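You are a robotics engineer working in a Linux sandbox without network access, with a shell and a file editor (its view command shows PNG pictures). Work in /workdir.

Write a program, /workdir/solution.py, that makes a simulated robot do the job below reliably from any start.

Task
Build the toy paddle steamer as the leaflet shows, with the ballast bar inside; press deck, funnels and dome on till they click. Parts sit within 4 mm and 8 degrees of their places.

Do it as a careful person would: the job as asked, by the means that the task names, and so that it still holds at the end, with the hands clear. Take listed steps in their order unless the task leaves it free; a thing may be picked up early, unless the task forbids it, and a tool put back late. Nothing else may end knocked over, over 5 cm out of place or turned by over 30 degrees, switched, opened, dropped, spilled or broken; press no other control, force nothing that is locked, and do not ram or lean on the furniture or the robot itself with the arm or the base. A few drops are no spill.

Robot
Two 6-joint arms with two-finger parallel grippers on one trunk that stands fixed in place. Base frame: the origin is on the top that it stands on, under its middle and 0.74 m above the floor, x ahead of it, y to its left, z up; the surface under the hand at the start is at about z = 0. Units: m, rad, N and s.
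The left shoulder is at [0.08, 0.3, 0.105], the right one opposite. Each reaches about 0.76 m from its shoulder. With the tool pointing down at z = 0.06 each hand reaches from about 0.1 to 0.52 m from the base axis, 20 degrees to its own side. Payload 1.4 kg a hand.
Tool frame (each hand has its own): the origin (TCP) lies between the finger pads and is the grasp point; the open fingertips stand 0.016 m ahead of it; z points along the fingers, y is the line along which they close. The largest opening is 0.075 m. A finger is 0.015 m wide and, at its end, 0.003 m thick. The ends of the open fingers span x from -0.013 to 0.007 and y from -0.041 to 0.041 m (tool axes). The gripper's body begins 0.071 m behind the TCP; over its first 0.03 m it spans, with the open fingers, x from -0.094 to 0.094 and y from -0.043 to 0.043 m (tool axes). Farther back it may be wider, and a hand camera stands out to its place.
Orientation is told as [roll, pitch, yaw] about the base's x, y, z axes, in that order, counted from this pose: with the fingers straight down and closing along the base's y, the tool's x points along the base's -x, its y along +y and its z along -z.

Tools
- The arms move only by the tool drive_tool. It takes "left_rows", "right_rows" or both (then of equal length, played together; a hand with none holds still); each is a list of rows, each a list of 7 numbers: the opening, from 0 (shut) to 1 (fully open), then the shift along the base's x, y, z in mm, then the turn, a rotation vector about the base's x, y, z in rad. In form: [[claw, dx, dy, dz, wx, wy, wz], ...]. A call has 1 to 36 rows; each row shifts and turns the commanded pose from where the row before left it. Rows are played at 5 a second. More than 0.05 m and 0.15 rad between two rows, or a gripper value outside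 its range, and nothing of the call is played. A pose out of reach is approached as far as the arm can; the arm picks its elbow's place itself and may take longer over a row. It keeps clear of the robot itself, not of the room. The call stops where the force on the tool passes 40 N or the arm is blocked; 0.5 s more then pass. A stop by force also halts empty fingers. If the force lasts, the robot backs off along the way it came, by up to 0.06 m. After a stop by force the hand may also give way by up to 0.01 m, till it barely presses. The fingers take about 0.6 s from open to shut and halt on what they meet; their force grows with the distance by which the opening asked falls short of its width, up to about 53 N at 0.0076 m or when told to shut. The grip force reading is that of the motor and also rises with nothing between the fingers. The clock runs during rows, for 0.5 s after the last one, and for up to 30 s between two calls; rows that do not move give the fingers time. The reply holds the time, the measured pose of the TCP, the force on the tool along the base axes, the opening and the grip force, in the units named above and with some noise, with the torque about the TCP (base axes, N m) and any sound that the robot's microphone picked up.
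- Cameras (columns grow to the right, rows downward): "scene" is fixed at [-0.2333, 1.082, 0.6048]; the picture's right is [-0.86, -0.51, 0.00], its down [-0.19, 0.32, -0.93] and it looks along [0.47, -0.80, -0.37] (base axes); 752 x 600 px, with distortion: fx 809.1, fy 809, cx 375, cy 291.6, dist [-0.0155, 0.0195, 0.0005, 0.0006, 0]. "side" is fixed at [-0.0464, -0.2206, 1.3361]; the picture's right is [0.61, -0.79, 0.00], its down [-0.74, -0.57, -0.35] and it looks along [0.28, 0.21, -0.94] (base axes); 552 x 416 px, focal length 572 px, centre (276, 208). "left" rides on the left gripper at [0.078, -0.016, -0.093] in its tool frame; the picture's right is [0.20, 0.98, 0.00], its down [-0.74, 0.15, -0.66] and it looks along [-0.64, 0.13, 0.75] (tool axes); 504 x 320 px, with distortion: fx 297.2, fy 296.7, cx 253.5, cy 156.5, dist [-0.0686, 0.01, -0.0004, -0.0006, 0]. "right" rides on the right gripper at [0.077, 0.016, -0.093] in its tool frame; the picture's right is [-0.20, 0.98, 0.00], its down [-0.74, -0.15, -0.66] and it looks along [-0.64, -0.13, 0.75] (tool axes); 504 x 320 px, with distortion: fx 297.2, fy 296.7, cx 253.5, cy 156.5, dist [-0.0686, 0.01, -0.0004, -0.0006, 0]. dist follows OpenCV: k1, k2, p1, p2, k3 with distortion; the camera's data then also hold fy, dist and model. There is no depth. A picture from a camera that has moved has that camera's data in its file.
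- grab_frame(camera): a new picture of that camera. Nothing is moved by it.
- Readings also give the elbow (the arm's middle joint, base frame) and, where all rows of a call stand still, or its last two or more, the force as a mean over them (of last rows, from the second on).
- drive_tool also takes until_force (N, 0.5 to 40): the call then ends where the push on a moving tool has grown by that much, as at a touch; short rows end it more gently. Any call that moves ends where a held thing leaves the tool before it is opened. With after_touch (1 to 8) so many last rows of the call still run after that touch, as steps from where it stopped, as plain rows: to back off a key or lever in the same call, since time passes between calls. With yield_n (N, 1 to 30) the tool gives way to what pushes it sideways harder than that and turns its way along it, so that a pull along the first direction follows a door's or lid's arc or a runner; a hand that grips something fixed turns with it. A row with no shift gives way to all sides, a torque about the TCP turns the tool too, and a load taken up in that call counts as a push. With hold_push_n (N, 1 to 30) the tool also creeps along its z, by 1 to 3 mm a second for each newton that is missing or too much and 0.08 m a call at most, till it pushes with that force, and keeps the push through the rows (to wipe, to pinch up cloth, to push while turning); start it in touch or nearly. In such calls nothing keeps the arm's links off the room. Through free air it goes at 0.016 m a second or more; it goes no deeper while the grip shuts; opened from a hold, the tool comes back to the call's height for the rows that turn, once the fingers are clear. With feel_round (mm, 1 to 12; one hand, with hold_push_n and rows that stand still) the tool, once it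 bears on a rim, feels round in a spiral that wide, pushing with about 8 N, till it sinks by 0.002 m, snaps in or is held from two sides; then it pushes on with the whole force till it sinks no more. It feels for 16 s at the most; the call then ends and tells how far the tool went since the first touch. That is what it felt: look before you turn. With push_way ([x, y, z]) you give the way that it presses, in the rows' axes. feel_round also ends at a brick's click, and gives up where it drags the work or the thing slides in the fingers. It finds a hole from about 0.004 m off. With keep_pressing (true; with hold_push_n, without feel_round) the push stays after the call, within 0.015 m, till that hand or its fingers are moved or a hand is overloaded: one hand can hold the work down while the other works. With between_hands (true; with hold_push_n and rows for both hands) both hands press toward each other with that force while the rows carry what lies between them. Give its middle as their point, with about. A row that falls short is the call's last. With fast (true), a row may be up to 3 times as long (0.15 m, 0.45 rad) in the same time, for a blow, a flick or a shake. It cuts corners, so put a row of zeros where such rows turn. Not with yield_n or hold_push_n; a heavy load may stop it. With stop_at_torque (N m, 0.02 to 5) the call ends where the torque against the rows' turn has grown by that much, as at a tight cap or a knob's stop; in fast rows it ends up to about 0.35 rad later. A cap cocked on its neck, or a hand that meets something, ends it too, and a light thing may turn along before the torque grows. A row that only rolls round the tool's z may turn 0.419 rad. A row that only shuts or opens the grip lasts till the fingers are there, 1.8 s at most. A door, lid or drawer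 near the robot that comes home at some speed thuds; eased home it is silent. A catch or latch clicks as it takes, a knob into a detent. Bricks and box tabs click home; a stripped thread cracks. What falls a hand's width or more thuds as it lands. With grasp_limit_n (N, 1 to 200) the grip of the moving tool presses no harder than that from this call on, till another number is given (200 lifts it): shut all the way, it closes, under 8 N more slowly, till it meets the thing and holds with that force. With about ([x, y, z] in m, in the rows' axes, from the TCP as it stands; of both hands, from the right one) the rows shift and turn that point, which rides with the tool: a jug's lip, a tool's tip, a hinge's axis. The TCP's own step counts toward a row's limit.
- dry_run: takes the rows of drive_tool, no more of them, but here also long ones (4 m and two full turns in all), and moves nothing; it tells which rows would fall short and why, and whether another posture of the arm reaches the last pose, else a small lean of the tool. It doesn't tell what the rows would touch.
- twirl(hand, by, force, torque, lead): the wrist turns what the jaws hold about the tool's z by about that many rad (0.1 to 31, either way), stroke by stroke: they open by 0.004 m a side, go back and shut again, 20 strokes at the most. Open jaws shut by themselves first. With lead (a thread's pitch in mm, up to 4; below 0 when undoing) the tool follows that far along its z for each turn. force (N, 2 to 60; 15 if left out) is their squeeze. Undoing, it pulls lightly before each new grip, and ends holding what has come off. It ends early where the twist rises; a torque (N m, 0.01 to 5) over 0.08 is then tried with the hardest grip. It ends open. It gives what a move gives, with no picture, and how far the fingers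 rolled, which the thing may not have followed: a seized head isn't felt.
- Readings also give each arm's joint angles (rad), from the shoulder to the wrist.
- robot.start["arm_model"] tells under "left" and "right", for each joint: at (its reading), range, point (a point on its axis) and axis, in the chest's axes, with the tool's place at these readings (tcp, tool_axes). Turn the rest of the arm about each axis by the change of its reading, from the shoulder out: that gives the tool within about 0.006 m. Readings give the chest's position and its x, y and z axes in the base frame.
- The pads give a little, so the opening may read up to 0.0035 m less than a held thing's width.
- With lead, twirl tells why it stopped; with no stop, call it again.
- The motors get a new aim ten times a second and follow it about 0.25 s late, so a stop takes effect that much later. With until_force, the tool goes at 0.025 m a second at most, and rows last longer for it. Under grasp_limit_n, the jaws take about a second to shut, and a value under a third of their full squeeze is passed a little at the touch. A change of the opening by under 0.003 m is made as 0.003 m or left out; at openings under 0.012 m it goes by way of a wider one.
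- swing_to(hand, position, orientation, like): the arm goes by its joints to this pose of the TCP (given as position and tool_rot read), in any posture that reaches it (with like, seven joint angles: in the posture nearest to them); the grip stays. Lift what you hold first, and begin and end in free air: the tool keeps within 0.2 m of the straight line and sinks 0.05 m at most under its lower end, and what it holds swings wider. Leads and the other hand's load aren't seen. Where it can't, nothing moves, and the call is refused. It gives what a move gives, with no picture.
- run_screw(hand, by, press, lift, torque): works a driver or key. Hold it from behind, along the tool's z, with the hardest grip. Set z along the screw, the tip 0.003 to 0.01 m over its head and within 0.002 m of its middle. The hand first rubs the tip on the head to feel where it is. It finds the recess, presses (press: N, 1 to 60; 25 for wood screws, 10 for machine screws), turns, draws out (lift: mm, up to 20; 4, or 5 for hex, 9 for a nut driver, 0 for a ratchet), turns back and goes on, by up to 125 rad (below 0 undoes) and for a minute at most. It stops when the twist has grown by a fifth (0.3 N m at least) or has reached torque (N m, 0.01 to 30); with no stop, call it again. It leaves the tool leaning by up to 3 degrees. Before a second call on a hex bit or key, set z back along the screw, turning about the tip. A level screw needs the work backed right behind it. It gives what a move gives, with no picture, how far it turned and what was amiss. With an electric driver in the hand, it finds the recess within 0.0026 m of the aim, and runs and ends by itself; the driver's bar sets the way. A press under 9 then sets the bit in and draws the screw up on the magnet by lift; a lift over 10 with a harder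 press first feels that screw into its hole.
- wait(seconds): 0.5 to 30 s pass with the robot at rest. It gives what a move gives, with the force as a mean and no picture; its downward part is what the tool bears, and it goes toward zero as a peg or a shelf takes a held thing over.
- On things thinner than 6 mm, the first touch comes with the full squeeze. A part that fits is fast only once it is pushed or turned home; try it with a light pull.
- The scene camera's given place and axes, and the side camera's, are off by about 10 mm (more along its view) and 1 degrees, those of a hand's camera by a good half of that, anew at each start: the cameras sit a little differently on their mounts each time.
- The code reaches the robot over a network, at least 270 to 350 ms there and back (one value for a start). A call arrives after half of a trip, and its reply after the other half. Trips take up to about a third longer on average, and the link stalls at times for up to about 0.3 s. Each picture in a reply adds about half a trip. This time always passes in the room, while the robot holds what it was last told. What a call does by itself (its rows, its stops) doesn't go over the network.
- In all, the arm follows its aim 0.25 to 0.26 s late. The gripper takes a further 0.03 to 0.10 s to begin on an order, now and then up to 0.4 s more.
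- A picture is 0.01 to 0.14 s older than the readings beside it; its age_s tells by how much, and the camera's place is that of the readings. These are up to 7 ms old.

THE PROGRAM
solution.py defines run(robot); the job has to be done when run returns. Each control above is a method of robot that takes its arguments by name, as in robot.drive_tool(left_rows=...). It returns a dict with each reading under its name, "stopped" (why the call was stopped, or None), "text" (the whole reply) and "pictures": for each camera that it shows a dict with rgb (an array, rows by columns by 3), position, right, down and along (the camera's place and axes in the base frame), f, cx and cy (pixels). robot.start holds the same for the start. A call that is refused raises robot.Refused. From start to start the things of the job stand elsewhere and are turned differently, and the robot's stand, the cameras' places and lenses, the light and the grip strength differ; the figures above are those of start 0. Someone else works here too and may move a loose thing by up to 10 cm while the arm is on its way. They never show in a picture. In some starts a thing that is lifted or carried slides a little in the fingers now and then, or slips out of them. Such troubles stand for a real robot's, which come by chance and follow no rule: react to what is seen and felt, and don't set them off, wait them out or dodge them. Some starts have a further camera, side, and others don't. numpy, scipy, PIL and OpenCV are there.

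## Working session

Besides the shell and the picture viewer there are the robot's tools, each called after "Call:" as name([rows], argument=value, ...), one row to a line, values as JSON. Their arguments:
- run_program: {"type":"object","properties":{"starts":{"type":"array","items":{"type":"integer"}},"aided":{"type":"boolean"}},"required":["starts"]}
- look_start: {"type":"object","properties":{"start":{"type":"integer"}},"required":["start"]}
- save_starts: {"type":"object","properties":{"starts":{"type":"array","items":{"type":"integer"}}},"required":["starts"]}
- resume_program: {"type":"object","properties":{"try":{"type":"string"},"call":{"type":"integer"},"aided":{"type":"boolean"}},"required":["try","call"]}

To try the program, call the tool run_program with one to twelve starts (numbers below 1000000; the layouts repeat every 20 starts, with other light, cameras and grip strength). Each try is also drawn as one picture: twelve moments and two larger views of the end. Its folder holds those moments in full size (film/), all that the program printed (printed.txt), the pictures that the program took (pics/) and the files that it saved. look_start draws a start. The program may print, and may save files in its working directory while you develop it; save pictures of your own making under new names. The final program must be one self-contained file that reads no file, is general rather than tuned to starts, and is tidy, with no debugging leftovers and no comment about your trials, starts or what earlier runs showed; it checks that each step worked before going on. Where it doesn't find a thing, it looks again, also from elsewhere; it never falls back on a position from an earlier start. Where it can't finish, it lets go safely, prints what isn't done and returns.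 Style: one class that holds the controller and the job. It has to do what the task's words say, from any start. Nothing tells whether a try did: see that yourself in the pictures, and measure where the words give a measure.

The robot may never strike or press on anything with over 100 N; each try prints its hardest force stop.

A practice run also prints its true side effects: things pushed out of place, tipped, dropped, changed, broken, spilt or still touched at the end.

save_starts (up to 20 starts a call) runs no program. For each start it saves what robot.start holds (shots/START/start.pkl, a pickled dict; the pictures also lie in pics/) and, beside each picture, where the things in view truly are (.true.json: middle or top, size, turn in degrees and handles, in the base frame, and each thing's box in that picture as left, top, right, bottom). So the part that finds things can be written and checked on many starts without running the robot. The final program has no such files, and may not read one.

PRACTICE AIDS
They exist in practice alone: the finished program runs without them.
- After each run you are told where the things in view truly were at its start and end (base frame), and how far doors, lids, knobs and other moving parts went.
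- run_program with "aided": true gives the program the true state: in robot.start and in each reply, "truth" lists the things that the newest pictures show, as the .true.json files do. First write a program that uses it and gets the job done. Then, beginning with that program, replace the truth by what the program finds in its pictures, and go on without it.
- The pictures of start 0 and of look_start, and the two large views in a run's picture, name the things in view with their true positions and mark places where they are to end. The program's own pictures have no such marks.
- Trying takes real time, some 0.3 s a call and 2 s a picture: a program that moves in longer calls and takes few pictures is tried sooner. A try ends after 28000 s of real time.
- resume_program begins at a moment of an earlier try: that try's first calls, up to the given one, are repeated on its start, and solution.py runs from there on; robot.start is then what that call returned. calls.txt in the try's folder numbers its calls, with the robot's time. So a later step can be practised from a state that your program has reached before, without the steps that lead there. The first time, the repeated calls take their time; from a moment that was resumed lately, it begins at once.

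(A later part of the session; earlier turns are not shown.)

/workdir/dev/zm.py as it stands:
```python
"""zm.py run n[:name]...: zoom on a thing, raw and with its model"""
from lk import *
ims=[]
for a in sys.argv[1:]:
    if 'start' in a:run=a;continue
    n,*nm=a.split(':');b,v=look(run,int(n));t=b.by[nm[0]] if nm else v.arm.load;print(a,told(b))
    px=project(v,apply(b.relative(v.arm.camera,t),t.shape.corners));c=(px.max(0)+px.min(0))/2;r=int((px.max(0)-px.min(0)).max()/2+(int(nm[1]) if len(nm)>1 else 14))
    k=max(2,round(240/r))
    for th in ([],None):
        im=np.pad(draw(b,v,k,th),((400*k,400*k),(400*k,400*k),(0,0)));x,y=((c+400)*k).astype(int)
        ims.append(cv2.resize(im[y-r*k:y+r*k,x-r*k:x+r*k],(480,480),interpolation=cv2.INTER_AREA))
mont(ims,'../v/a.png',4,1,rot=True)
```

View /workdir/v/a.png

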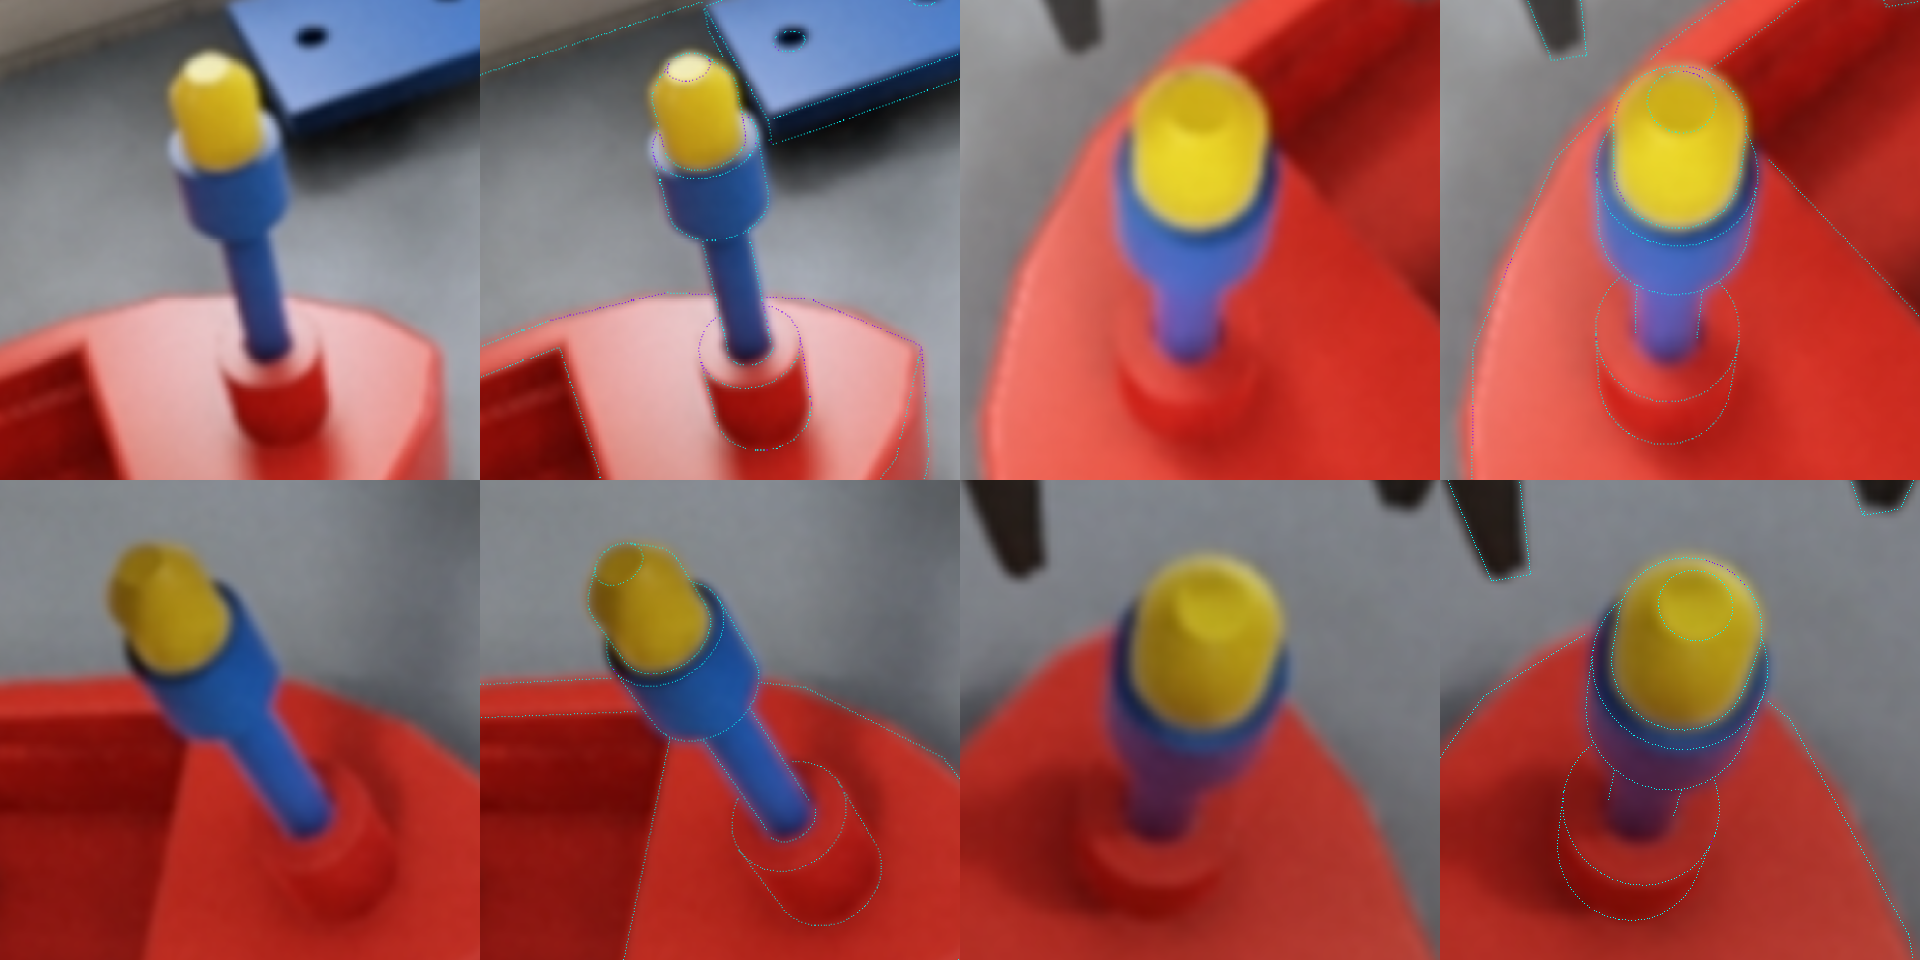

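```bash
cd /workdir/dev; export OMP_NUM_THREADS=1; python3 zm.py 017_start23 336:mast 339:mast 015_start0 142:paddle 408:roof >/dev/null; grep -A9 "> locate mast" ../runs/017_start20/log.txt | cut -c1-150
```

```text
> locate mast #368 t=613
  look right mast #371 hull:0.91/2/386 bar:0.79/10/30 lifebu:0.98/0/21
  look right mast #373 hull:0.77/2/120 wheelh:0.84/1/113
  recognise mast #373 0.69:30t@275,-110
 examine mast #373x5 True [ 275.4 -111.4   47.4] y-0 t1 truth [ 275. -110.   49.] y-90 t0 est-true [ 0.4 -1.4 -1.6]
plan mast #373 right cost 0.16 w15 tilt 9 stop None
> pick_up mast #373 t=625
 look right #375 hull:0.79/1/205 bar:0.79/6/47 wheelh:0.90/1/136 mast:0.71/1/74
 glide right #376 miss [-0.9  0.5 -0.3 -1.9 -1.5  3.9] F[-2.  -5.9 -3.4] w40.9
 glide right #377 miss [-0.7  1.3 -0.7  1.8 -1.   0.7] F[-0.9  0.3  2.6] w40.9
```

View /workdir/v/a.png

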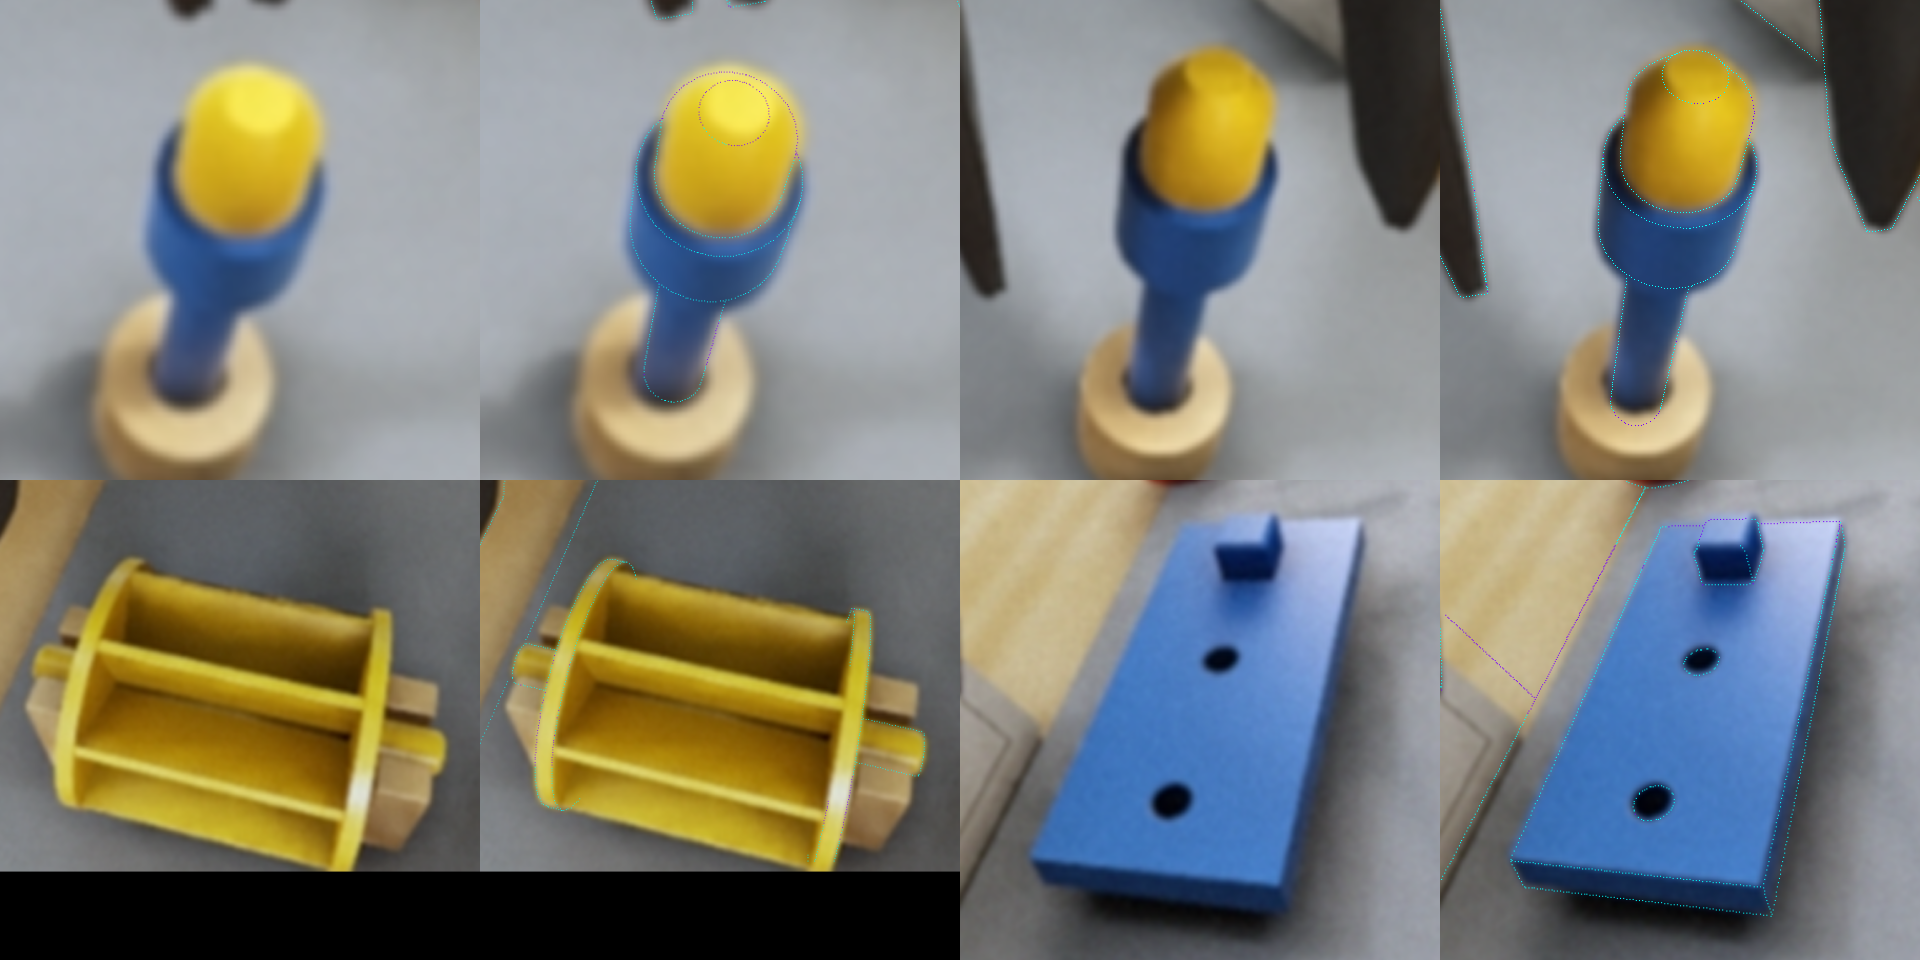

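```bash
cd /workdir; ls; ls dev src; wc -l src/*; tail -3 /tmp/mem.log; cat dev/mk.sh
```

```text
dev
pics
runs
shots
solution.py
src
start0
v
dev:
__pycache__
ba.pkl
ba.py
ba0.pkl
ba2.py
baview.py
boot.pkl
boot.py
cal0.py
cal1.py
cal2.py
cal3.py
cal4.py
core.py
d1.py
d2.py
d3.py
d4.py
d5.py
drv.py
ed.py
er.py
fing.pkl
fing0.py
fing1.py
fp.py
fr.py
fr2.py
fr3.py
fr4.py
fr5.py
fr6.py
fr7.py
fr8.py
gt.py
gt21.pkl
gt23.pkl
gt26.pkl
gt27.pkl
gt29.pkl
gt30.pkl
gt31.pkl
gt33.pkl
gt34.pkl
gt37.pkl
k1.pkl
k1.py
k2.py
k3.py
k4.py
kin.py
kin0.py
lay.py
lay2.py
lg.py
lk.py
m1.py
m2.py
m3.py
m4.py
m5.py
mf.pkl
mf.py
mf0.py
mk.sh
mkr.sh
mod0.py
mont.py
mv.py
p1.py
rb.py
rec.py
show.py
sv.py
t1.py
t2.py
t3.py
t4.py
t5.py
tail.py
tail_cal.py
tail_fr.py
tail_ins.py
tr.py
vis0.py
viz.py
zm.py

src:
a_geo.py
b_parts.py
c_kit.py
d_vision.py
e_filter.py
f_find.py
g_move.py
h_plan.py
i_job.py
   249 src/a_geo.py
   119 src/b_parts.py
   163 src/c_kit.py
   394 src/d_vision.py
   195 src/e_filter.py
   253 src/f_find.py
   165 src/g_move.py
    86 src/h_plan.py
   326 src/i_job.py
  1950 total
09:51:11 Mem: 3984 370 3433 13 407 3614 1 0.39 0.19 0.14 1/128 5999
#!/bin/sh
cd /workdir; cat src/[a-y]_*.py > dev/core.py
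if [ "$1" = final ]; then cp dev/core.py solution.py; elif [ -n "$1" ]; then cat dev/core.py $1 > solution.py; fi
```

```bash
cd /workdir; cat src/a_geo.py src/b_parts.py src/c_kit.py
```

```text
"""Builds the toy paddle steamer with two arms and their hand cameras.

Every part is known by a small solid model.  The models are matched to the pictures of the
hand cameras, and one Kalman filter holds both the poses of the parts and the errors of the
arms' readings.  For each part a planner picks the hand and the grasp, with a stop on the work
board if the part has to be turned over or round.  The part is lined up over its place by sight,
lowered into it, pressed if it has to click, and looked at again before the next one is taken.
"""
import re
from contextlib import suppress
from functools import lru_cache
from itertools import product
from types import SimpleNamespace as Record

import cv2
import numpy as np
from scipy.linalg import block_diag
from scipy.spatial import ConvexHull, cKDTree
from scipy.spatial.transform import Rotation

X, Y, Z = 0, 1, 2
MM = 0.001
HALF, QUARTER = np.pi, np.pi / 2
DOWN = np.array([0, 0, -1.0])


# ---------------------------------------------------------------------------------------------
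# Rigid motions: 4 x 4 matrices, singly or in stacks
# ---------------------------------------------------------------------------------------------

def norm(v):
    return np.linalg.norm(v, axis=-1)


def unit(v):
    return v / (norm(v)[..., None] + 1e-12)


def turn(axis, angle):
    angle = np.asarray(angle, float)
    pose = np.zeros(angle.shape + (4, 4)) + np.eye(4)
    i, j = (axis + 1) % 3, (axis + 2) % 3
    pose[..., i, i] = pose[..., j, j] = np.cos(angle)
    pose[..., j, i] = np.sin(angle)
    pose[..., i, j] = -np.sin(angle)
    return pose


def shift(offset):
    offset = np.asarray(offset, float)
    pose = np.zeros(offset.shape[:-1] + (4, 4)) + np.eye(4)
    pose[..., :3, 3] = offset
    return pose


def lifted(pose, height):
    return shift(np.multiply.outer(height, [0, 0, 1])) @ pose


def inverse(pose):
    return np.linalg.inv(pose)


def apply(pose, points):
    return points @ np.swapaxes(pose[..., :3, :3], -1, -2) + pose[..., None, :3, 3]


def point_of(pose, point):
    return pose[..., :3, :3] @ point + pose[..., :3, 3]


def motion(vector):
    """The pose for a shift and a rotation vector, given as six numbers."""
    vector = np.array(vector, float)
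    pose = shift(vector[..., :3])
    pose[..., :3, :3] = Rotation.from_rotvec(vector[..., 3:]).as_matrix()
    return pose


def vector_of(pose):
    """The six numbers of a pose; undoes motion."""
    turned = Rotation.from_matrix(pose[..., :3, :3]).as_rotvec()
    return np.concatenate([pose[..., :3, 3], turned], axis=-1)


def swing(start, end):
    """The smallest rotation that takes one direction to another."""
    axis = np.cross(start, end)
    angle = np.arctan2(norm(axis), np.dot(start, end))
    if norm(axis) < 1e-9:
        axis = np.cross(start, np.eye(3)[np.argmin(np.abs(start))])
    return motion(np.r_[0, 0, 0, unit(axis) * angle])


def spread(frame, deviations):
    """The covariance of a pose whose six deviations are given in a frame fixed to it."""
    axes = frame[:3, :3]
    carry = np.block([[axes, np.cross(frame[:3, 3], axes.T).T], [np.zeros((3, 3)), axes]])
    return carry @ np.diag(np.square(deviations)) @ carry.T


# ---------------------------------------------------------------------------------------------
# The arms
# ---------------------------------------------------------------------------------------------

SIDES = {"left": 1, "right": -1}
JOINT_LOW = np.array([-2.583, -1.535, 0.035, -1.535, 0.035, -2.059])
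JOINT_HIGH = np.array([3.019, 2.059, 3.054, 1.535, 3.106, 2.059])
STIFFNESS = np.array([80, 80, 80, 10, 10, 10.0])          # N m / rad
FRICTION = np.array([8, 21, 18, 15, 15, 14]) * 0.001      # rad by which a joint trails its command
SAG = np.array([0, 4, 3, 1, 0, 0]) * 0.001                # rad by which the arm's weight draws it on
PULSE_GAIN = np.array([2.4, 2.4, 2.4, 1.75, 1.75, 1.75])  # a short pull for each rad that it is to turn
JOINT_SETS = [3, 4, 5], [1, 3, 4, 5], [0, 1, 3, 4, 5], [0, 1, 2, 3, 4, 5]     # the deftest first
PARKED = np.array([-0.6, -0.2, 1.5, 1.35, 1.57, 0.0])
LOOKOUTS = np.array([[-0.13, -0.13, 1.63, 1.48, 2.2, -1.85], [0.92, -0.34, 1.89, 1.43, 2.42, -1.81],
                     [0.14, -0.42, 1.94, 1.15, 0.84, 1.73], [-0.39, -0.37, 1.84, 1.3, 0.93, 1.95],
                     [-0.66, -0.09, 1.57, 1.39, 0.93, 1.77]])
FULL_OPENING = 0.075
FINGERS_DOWN = turn(Y, HALF)
PAD = np.array([-0.5, 0, 7.5]) * MM                       # the middle of the pads in the tool frame
TIP = np.array([-0.5, 0, 14.3]) * MM


def forward(side, q):
    """The pose of the tool for joint angles."""
    q = np.moveaxis(q, -1, 0)
    return (shift([0.06, 0.3 * side, 0.105]) @ turn(Z, -side * q[0]) @ shift([0.02, 0, 0])
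            @ turn(Y, q[1]) @ shift([0, 0, 0.264]) @ turn(Y, q[2]) @ shift([-0.06, 0, 0.245])
            @ turn(Y, q[3]) @ shift([0, 0, 0.0748]) @ turn(X, -side * (q[4] - QUARTER))
            @ turn(Z, -side * q[5]) @ shift([0.044, 0, 0.1655]))


def backward(side, tool):
    """The joint angles for a pose of the tool; the elbow is left straight where it is too far."""
    wrist = point_of(tool, [-0.044, 0, -0.1655]) - [0.06, 0.3 * side, 0.105]
    heading = np.arctan2(wrist[..., 1], wrist[..., 0])
    hand = turn(Z, -heading) @ tool
    pitch = np.arctan2(hand[..., 0, 2], hand[..., 2, 2]) % (2 * np.pi)
    lean = -np.arcsin(np.clip(hand[..., 1, 2], -1, 1))
    roll = np.arctan2(hand[..., 1, 0], hand[..., 1, 1])
    out = norm(wrist[..., :2]) - 0.02 - 0.0748 * np.sin(pitch)
    up = wrist[..., 2] - 0.0748 * np.cos(pitch)
    upper, fore = 0.264, np.hypot(0.245, 0.06)
    bend = np.arccos(np.clip((out**2 + up**2 - upper**2 - fore**2) / (2 * upper * fore), -1, 1))
    shoulder = np.arctan2(out, up) - np.arctan2(fore * np.sin(bend), upper + fore * np.cos(bend))
    elbow = bend + np.arctan2(0.06, 0.245)
    return np.stack([-side * heading, shoulder, elbow, pitch - shoulder - elbow,
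                     QUARTER - side * lean, -side * roll], axis=-1)


def joint_room(q):
    """How far the tightest joint is from the end of the range that is put to use."""
    low = np.maximum(JOINT_LOW, [-1.7, -1.0, 0.45, -1.0, 0.5, -9])
    high = np.minimum(JOINT_HIGH, [1.35, 1.7, 2.9, 9, 2.64, 9])
    return np.minimum(q - low, high - q).min(axis=-1)


def tool_jacobian(side, q):
    """How the tool centre point moves with each joint (3 x 6)."""
    places = forward(side, q[..., None, :] + 1e-5 * np.eye(7, 6, -1))[..., :3, 3]
    return np.swapaxes(places[..., 1:, :] - places[..., :1, :], -1, -2) / 1e-5


def push_lead(side, q, force):
    """How far the joints are to be commanded ahead for the tool to push down with that force."""
    return -force * tool_jacobian(side, q)[..., 2, :] / STIFFNESS


def posture(side, tool):
    """Joint angles for a pose; where the wrist cannot turn so far, the position comes first."""
    q = backward(side, tool)
    for _ in range(6):
        q = q.clip(JOINT_LOW + 0.025, JOINT_HIGH - 0.025)
        miss = tool[:3, 3] - forward(side, q)[:3, 3]
        if norm(miss) < 0.00005:
            break
        slopes = tool_jacobian(side, q)[:, :3]
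        q[:3] += np.linalg.solve(slopes.T @ slopes + 0.0005 * np.eye(3), slopes.T @ miss)
    return q.clip(JOINT_LOW, JOINT_HIGH)


def dipped(side, q, depth):
    """The posture in which the shoulder alone has lowered the tool by that much."""
    return q + np.eye(6)[1] * depth / -tool_jacobian(side, q)[2, 1]


def misses(side, q, goal, points, tolerance):
    """How far points that ride with the tool are from their goal, and in a last row how much it leans.

    All is in units of the tolerance, with heights taken along the way on which the shoulder lowers
    the tool.  A lean counts like the miss that it makes over 20 mm.
    """
    tool, target = forward(side, q), forward(side, goal)
    way = (apply(forward(side, dipped(side, goal, MM)) - target, points)).mean(axis=0)
    miss = apply(tool - target, points)
    miss[..., :2] -= miss[..., 2:].mean(axis=-2, keepdims=True) * way[:2] / way[2]
    lean = 0.02 * (tool - target)[..., None, :3, :3] @ target[2, :3]
    return np.concatenate([miss, lean], axis=-2) / tolerance


def steps_between(poses):
    """The shifts and turns, in the base axes, that lead from each pose to the next."""
    steps = vector_of(poses[1:] @ inverse(poses[:-1]))
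    steps[:, :3] = np.diff(poses[:, :3, 3], axis=0)
    return steps


def straight(start, end, stride):
    """Poses along a straight line, at most `stride` apart and closer together near its end."""
    whole = steps_between(np.array([start, end]))[0]
    length = max(norm(whole[:3]), 0.2 * norm(whole[3:]), 1e-6)
    left = [0.0]
    while left[-1] < length:
        left.append(left[-1] + min(stride, 0.0015 + left[-1]))
    poses = motion(np.outer(1 - np.array(left[-2::-1]) / left[-1], whole))
    return shift(start[:3, 3]) @ poses @ shift(-start[:3, 3]) @ start


def read_tool(reply, hand):
    pose = shift(reply[hand + "_position"])
    pose[:3, :3] = Rotation.from_euler("xyz", reply[hand + "_tool_rot"]).as_matrix()
    return pose @ FINGERS_DOWN


def read_camera(picture):
    pose = shift(picture["position"])
    axes = np.c_[picture["right"], picture["down"], picture["along"]]
    pose[:3, :3] = Rotation.from_matrix(axes).as_matrix()
    return pose


@lru_cache(maxsize=64)
def hand_balls(opening):
    """Balls that cover the hand, in the tool frame: centres and radii, with a safety margin."""
    balls = []
    for z, thickness, margin, count in [(12.2, 2.7, 0, 4), (8.5, 3.4, 0, 4), (4, 4.2, 0, 5),
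                                        (-2, 5.3, 0, 5), (-9, 6.6, 0.5, 5), (-18, 9.4, 1, 5),
                                        (-30, 14.4, 1.5, 5), (-45, 20.6, 2, 4), (-62, 27, 2, 4)]:
        radius = thickness / 2
        rear = -6.8 - 0.89 * (13.5 - z)
        for x in np.linspace(rear + radius, 5.9 - radius, count):
            y = opening / 2 / MM + radius + margin
            balls += [(x, side * y, z, radius + margin) for side in (1, -1)]
    balls += [(x, y, -88, 24) for x in (-76, -44, -12) for y in (-25, 0, 25)]
    balls += [(-44, 0, -125, 42), (-44, 0, -195, 65), (78, 0, -100, 36), (35, 0, -115, 20)]
    balls = np.array(balls) * MM
    return balls[:, :3], balls[:, 3]


# ---------------------------------------------------------------------------------------------
# Solid models: unions of convex pieces, measured in mm
# ---------------------------------------------------------------------------------------------

# A piece that is painted BULK takes up room and hides other things, but its edges are not used.
# STEEL is grey where it faces up; its sides mirror whatever is near.
(NOTHING, RED, YELLOW, BLUE, GREEN, ORANGE, WHITE, BLACK, WOOD, GREY, STEEL, HOLE, FINGER,
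 BULK) = range(14)


def box(xs, ys, zs):
    """Corners of a box; a single number stands for the span from minus to plus that much."""
    xs, ys, zs = [(-span, span) if np.isscalar(span) else span for span in (xs, ys, zs)]
    return np.array([(x, y, z) for x in xs for y in ys for z in zs], float)


def lathe(profile, x=0.0, sides=32):
    """Corners of a body of revolution about an upright axis, from (radius, height) pairs."""
    angle = (np.arange(sides) + 0.5) * 2 * np.pi / sides
    ring = np.c_[np.cos(angle), np.sin(angle), 0 * angle] * 2 / (1 + np.cos(np.pi / sides))
    return np.vstack([ring * radius + [x, 0, z] for radius, z in profile])


def rod(radius, bottom, top, x=0.0):
    return lathe([(radius, bottom), (radius, top)], x)


def peg(radius, bottom, top, x=0.0):
    return lathe([(radius, bottom), (radius, top - 1.5), (radius - 1.5, top)], x)


def piece(paint, corners):
    """A convex piece: its planes, its edges with the normals beside them, and surface points."""
    corners = np.asarray(corners, float) * MM
    hull = ConvexHull(corners)
    normals = hull.equations[:, :3]
    edges = np.array([(*np.delete(hull.simplices[i], k), i, j)
                      for i, beside in enumerate(hull.neighbors) for k, j in enumerate(beside)
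                      if i < j and normals[i] @ normals[j] < 0.99999])
    points = []
    for a, b, c in corners[hull.simplices]:
        steps = [np.linspace(0, 1, min(int(norm(far - a) / 0.002) + 2, 100)) for far in (b, c)]
        s, t = [grid.reshape(-1, 1) for grid in np.meshgrid(*steps)]
        points.append((a + s * (b - a) + t * (c - a))[(s + t)[:, 0] <= 1.001])
    centre = (corners.min(axis=0) + corners.max(axis=0)) / 2
    return Record(paint=paint, corners=corners, planes=np.unique(hull.equations.round(6), axis=0),
                  ends=corners[edges[:, :2]], beside=normals[edges[:, 2:]], centre=centre,
                  radius=norm(corners - centre).max(), points=np.vstack(points))


def thinned(points, spacing):
    return points[np.unique(np.round(points / spacing), axis=0, return_index=True)[1]]


def solid(*painted):
    pieces = [piece(paint, corners) for paint, corners in painted]
    drawn = [p for p in pieces if p.paint != BULK]
    corners = np.vstack([p.corners for p in pieces])
    centre = (corners.min(axis=0) + corners.max(axis=0)) / 2
    beside = np.vstack([p.beside for p in drawn])
    return Record(pieces=pieces, corners=corners[ConvexHull(corners).vertices], centre=centre,
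                  radius=norm(corners - centre).max(), ends=np.vstack([p.ends for p in drawn]),
                  beside=beside, sharp=(beside[:, 0] * beside[:, 1]).sum(axis=1) < 0.6,
                  centres=np.array([p.centre for p in pieces]),
                  radii=np.array([p.radius for p in pieces]), sketches={},
                  points=thinned(np.vstack([corners] + [p.points for p in pieces]), 0.002))


def hull_solid():
    bow = [(x, side * y, z) for x, y in [(86.7, 37.2), (110, 33.4), (135, 19.2), (149.4, 0.05)]
           for side in (1, -1) for z in (0.3, 37)]
    painted = [(RED, box((-93.8, 86.7), 37.2, (0.3, 5.8))), (RED, bow),
               (RED, box((-93.8, -86.8), 37.2, (0.3, 37))),
               (RED, rod(8.7, 37, 55.7, 118)), (HOLE, rod(4.2, 37, 55.75, 118))]
    for side in (1, -1):
        fork = (side * 28.7, side * 36.9)
        painted += [(RED, box((-93.8, 86.7), (side * 29.9, side * 37.2), (0.3, 37))),
                    (BULK, box(86.8, (side * 26.8, side * 29.9), (25, 29))),
                    (WHITE, box((-92, 86), (side * 36, side * 37.9), (25.2, 31))),
                    (RED, box((-138.7, -93.8), fork, (16.5, 29.5))),
                    (RED, box((-138.7, -128.6), fork, (29.5, 42.7))),
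                    (RED, box((-119.6, -109.4), fork, (29.5, 42.7))),
                    (RED, box((side * 30.8, side * 33.7), 13.7, (5.8, 12.4))),
                    (RED, box((14, 30.8), (side * 10.8, side * 13.7), (5.8, 12.4))),
                    (RED, box((-30.8, -14), (side * 10.8, side * 13.7), (5.8, 12.4)))]
    return solid(*painted)


def ring_solid(paint, radius, thickness):
    angle = np.arange(16) * np.pi / 8
    section = np.c_[radius + thickness * np.cos(angle), 0 * angle, thickness * np.sin(angle)]
    sections = apply(turn(Z, np.arange(26) * np.pi / 12), section)
    ring = solid(*[(paint, np.vstack(sections[i:i + 3])) for i in range(24)])
    once = np.unique(ring.ends.mean(axis=1).round(6), axis=0, return_index=True)[1]
    smooth = once[~ring.sharp[once]]
    ring.ends, ring.beside, ring.sharp = ring.ends[smooth], ring.beside[smooth], ring.sharp[smooth]
    return ring


def trunk_solid():
    """The robot's trunk and the feet of its arms."""
    foot = lathe([(58, 0), (70, 100), (70, 400)], 60)
    return solid((BLACK, box(45, 45, (0, 400))), *[(BLACK, foot + [0, y, 0]) for y in (-300, 300)])


@lru_cache(maxsize=8)
def finger_solid(opening):
    """Both fingers as the hand camera sees them, in the tool frame."""
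    levels = np.array([
        [(5.9, -0.2, 13.7), (5.9, 2.6, 13.7), (-6.8, -0.4, 12.4), (-6.8, 2.6, 12.4)],
        [(5.9, 0.6, -12.7), (5.9, 7.2, -12.7), (-29.4, 0.9, -12.7), (-29.4, 5.8, -12.7)],
        [(5.9, 2.6, -45.9), (5.9, 21.1, -45.9), (-59.4, 2.7, -45.9), (-59.4, 15, -45.9)],
        [(5.9, 3.2, -55.2), (5.9, 24.8, -55.2), (-67.9, 3.2, -55.2), (-67.9, 24.8, -55.2)],
    ]) + [0, opening / 2 / MM, 0]
    return solid((BULK, box((-94, 5), 46, (-100, -55))),
                 *[(FINGER, np.vstack(span) * [1, side, 1])
                   for side in (1, -1) for span in (levels[:2], levels[1:])])


# ---------------------------------------------------------------------------------------------
# The kit: what each part looks like, how it may lie, where it is gripped and where it belongs
# ---------------------------------------------------------------------------------------------

UPRIGHT, UPSIDE_DOWN = np.eye(4), turn(X, HALF)
ON_SIDE, ON_OTHER_SIDE = turn(X, QUARTER), turn(X, -QUARTER)
ROUND = turn(Z, np.arange(24) * np.pi / 12)
ROUND_EITHER_WAY = np.vstack([ROUND, ROUND @ UPSIDE_DOWN])
BOARD_TOP = 0.009
BOARD_HALF = np.array([0.15, 0.36])


def grip(centre, width, closing=UPRIGHT, short=0.0, cost=0.0, seats=True):
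    """The jaws close along the y axis of `closing`, with the pads `short` mm before `centre`.

    `seats` is false for a grip that only serves to move the part to a better spot.
    """
    return Record(frame=shift(np.multiply(centre, MM)) @ closing, width=width * MM,
                  short=short * MM, cost=cost, seats=seats)


def item(name, shape, rests=(UPRIGHT,), usual=1, twins=(UPRIGHT,), grips=(), carrier=None,
         seat=(0, 0, 0), mouths=(0,), play=1.3, covers=None, pressed_at=None, stand=None, bare=None):
    """One thing of the job.

    rests: the ways it can lie, of which the first `usual` are looked for first
    twins: the turns that leave it looking the same
    carrier, seat: the part that takes it, and its place there
    mouths: the heights above its seat at which it has to find its way into a fit
    play: how far off to the side it may be there
    covers: the part that it shuts in
    pressed_at: for a part that has to click, where one of two fingertips can press it down
    stand: the holder in which it is handed out
    bare: its shape once it is out of a holder that hides some of it
    """
    return Record(name=name, shape=shape, rests=np.array(rests), usual=usual, twins=np.array(twins),
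                  grips=grips, carrier=carrier, seat=shift(np.multiply(seat, MM)),
                  mouths=np.multiply(mouths, MM), play=play * MM, covers=covers,
                  stand=stand, bare=bare or shape,
                  clicks=pressed_at is not None, pressed_at=np.multiply(pressed_at or 0, MM),
                  members=[name], grasps=None, failed_grasps=[], clicked=False, presses=0, tries=0)


def grasps_of(part):
    """All the ways to hold a part: poses of the tool in its frame, with widths and costs."""
    own = cKDTree(part.shape.points)
    ways = (turn(Y, np.arange(36) * HALF / 18)[:, None] @ turn(Z, [0, HALF])).reshape(-1, 4, 4)
    found = []
    for hold in part.grips:
        centres, radii = hand_balls(hold.width + 0.002)
        for short, cost in [(0, 0), (0.0025, 0.15), (0.005, 0.8)]:
            tools = hold.frame @ ways @ shift(-PAD - [0, 0, hold.short + short])
            free = (own.query(apply(tools, centres))[0] > radii).all(axis=1)
            found += [(tool, hold.width, hold.cost + cost, hold.seats) for tool in tools[free]]
    tools, widths, costs, seats = map(np.array, zip(*found))
    return Record(tools=tools, widths=widths, costs=costs, seats=seats)


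def foot_of(part, pose):
    """The corners of a part that are lowest in that pose."""
    heights = apply(pose, part.shape.corners)[:, 2]
    return part.shape.corners[heights < heights.min() + MM]


def backed_off(part, tool):
    """A grasp drawn back along the fingers till their tips are well clear of the part."""
    return tool @ shift([0, 0, apply(inverse(tool), part.shape.corners)[:, 2].min() - TIP[2] - 0.015])


def leaflet_steps():
    """The loose parts in the order in which the leaflet puts them on."""
    along_x, along_z = turn(Z, QUARTER), ON_SIDE
    any_face = [UPRIGHT, UPSIDE_DOWN, ON_SIDE, ON_OTHER_SIDE]

    ballast = item(
        "ballast bar", solid((STEEL, box(29.35, 9.55, 7.65))), [UPRIGHT, ON_SIDE], 2,
        twins=[UPRIGHT] + [turn(axis, HALF) for axis in (X, Y, Z)],
        grips=[grip((0, 0, 0), 20, short=1), grip((0, 0, 0), 60, along_x, cost=0.5, seats=False),
               grip((0, 0, 0), 16, along_z)],
        carrier="hull", seat=(0, 0, 13.8), mouths=[7], play=0.5)

    wheel = item(
        "paddle wheel",
        solid((YELLOW, rod(24, 23, 26)), (YELLOW, rod(24, -26, -23)), (YELLOW, rod(4, -39.7, 39.7)),
              (BULK, rod(21, -23, 23))),
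        [ON_SIDE, turn(X, 0.6)], twins=ROUND_EITHER_WAY,
        grips=[grip((0, 0, 0), 52, along_z, short=17), grip((0, 0, 24), 48, cost=1)],
        carrier="hull", seat=(-124.1, 0, 33.5), mouths=[33, 13.2], play=0.7,
        stand=solid(*[(WOOD, box(15, (side * 28.5, side * 37), (0, 31))) for side in (1, -1)]))
    wheel.seat = wheel.seat @ ON_SIDE

    deck = item(
        "deck",
        solid((WOOD, box(86, 29, (0, 11))), (BLACK, peg(5.7, 11, 31.7, -69.2)),
              (WHITE, peg(3.9, 11, 61.2, -34)), (WHITE, peg(3.9, 11, 61.2, 6)),
              (WHITE, peg(3.9, 11, 24.1, 74.2))), any_face,
        grips=[grip((6, 0, 40), 7.8, closing) for closing in ROUND[:12:2]]
        + [grip((0, 0, 5.5), 58, short=2.5, cost=1)],
        carrier="hull", seat=(0, 0, 29), mouths=[8], play=0.6, covers="ballast bar",
        pressed_at=(6, 15, 11))

    lifebuoy = item(
        "lifebuoy", ring_solid(ORANGE, 11.6, 5.1), twins=ROUND_EITHER_WAY,
        grips=[grip((0, 0, 0), 33.4, short=0.7)], carrier="deck", seat=(-69.2, 0, 16.1), mouths=[19])

    barrel = item(
        "barrel",
        solid((GREEN, lathe([(9.4, 0), (10.35, 4.4), (10.35, 21.6), (9.4, 26)])),
              (BLACK, rod(10.55, 4.9, 6.9)), (BLACK, rod(10.55, 19.1, 21.1)),
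              (HOLE, rod(4.4, -0.05, 5))), [UPRIGHT, ON_SIDE, UPSIDE_DOWN], 2, ROUND,
        grips=[grip((0, 0, 14), 20.4), grip((0, 0, 20), 20.4, cost=0.3)],
        carrier="deck", seat=(74.2, 0, 11), mouths=[12.5])

    cabin = item(
        "cabin",
        solid((WHITE, box(52, 23, (0, 27.8))), *[(HOLE, rod(4.3, -0.05, 27.85, x)) for x in (-39, 1)],
              *[(BLACK, box((x - 6.4, x + 6.4), 23.2, (7.8, 19.6))) for x in range(-38, 39, 19)]),
        [UPRIGHT, ON_SIDE, ON_OTHER_SIDE],
        grips=[grip((0, 0, 14), 46), grip((0, 0, 14), 28, along_z)]
        + [grip((x, 0, 14), 46, cost=0.7) for x in (-25, 25)],
        carrier="deck", seat=(5, 0, 11), mouths=[49.5])

    roof = item(
        "roof",
        solid((BLUE, box(55, 26, (0, 9))), *[(HOLE, rod(4.25, -0.05, 9.05, x)) for x in (-39, 1)],
              (BLUE, np.vstack([box((29.1, 42.9), 6.9, (9, 19.3)), box((30.6, 41.4), 5.4, (20.8,))]))),
        any_face[:2],
        grips=[grip((0, 0, 4.5), 52)] + [grip((x, 0, 4.5), 52, cost=0.7) for x in (-25, 25)],
        carrier="deck", seat=(5, 0, 39), mouths=[21.5], covers="cabin",
        stand=solid((WOOD, box(48, 18, (0, 9.5)))))

    funnel = solid((BLACK, rod(10.9, 0, 43.8)), (YELLOW, rod(11.05, 26.8, 36)),
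                   (HOLE, rod(4.2, -0.05, 5)), (HOLE, rod(6.9, 38, 43.85)))
    funnels = [item(name, funnel, [ON_SIDE, UPRIGHT, UPSIDE_DOWN], 1, ROUND,
                    grips=[grip((0, 0, 24), 22), grip((0, 0, 33), 22, cost=0.2)],
                    carrier="deck", seat=(x, 0, 48), mouths=[12.5], covers="roof",
                    pressed_at=(0, 7.5, 43.8))
               for name, x in [("rear funnel", -34), ("front funnel", 6)]]

    wheelhouse = item(
        "wheelhouse",
        solid((WHITE, box(15.9, 15.9, (0, 29.8))), (WHITE, peg(3.9, 29.8, 37.8)),
              (BLACK, box(11, 16.1, (17.3, 26.1))), (BLACK, box(16.1, 11, (17.3, 26.1))),
              (HOLE, box(7.5, 7.5, (-0.05, 5)))), [UPRIGHT, ON_SIDE, UPSIDE_DOWN], twins=ROUND[::6],
        grips=[grip((0, 0, 16), 32)], carrier="roof", seat=(36, 0, 9), mouths=[11.5])

    dome = item(
        "dome",
        solid((RED, lathe([(18.9, 0), (18.9, 8.2), (13.5, 13), (7, 16.1), (1, 18.3)])),
              (HOLE, rod(4.3, -0.05, 5))), any_face[:2], twins=ROUND,
        grips=[grip((0, 0, 5), 38, short=0.8)],
        carrier="wheelhouse", seat=(0, 0, 30), mouths=[7.5], pressed_at=(0, 7, 16))

    pole = [(BLUE, rod(3.7, 0, 52.6)), (BLUE, rod(7.7, 52.6, 65.6)),
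            (YELLOW, lathe([(6, 65.6), (6, 75.1), (3, 79.8)]))]
    mast = item(
        "mast", solid(*pole, (BULK, rod(4.2, -0.3, 15.4))), [UPRIGHT, turn(X, QUARTER - 0.075)], twins=ROUND,
        grips=[grip((0, 0, 59), 15.4)], carrier="hull", seat=(118, 0, 37.7), mouths=[18], play=0.5,
        stand=solid((WOOD, rod(10, 0, 15.4))), bare=solid(*pole))

    return [ballast, wheel, deck, lifebuoy, barrel, cabin, roof, *funnels, wheelhouse, dome, mast]
```

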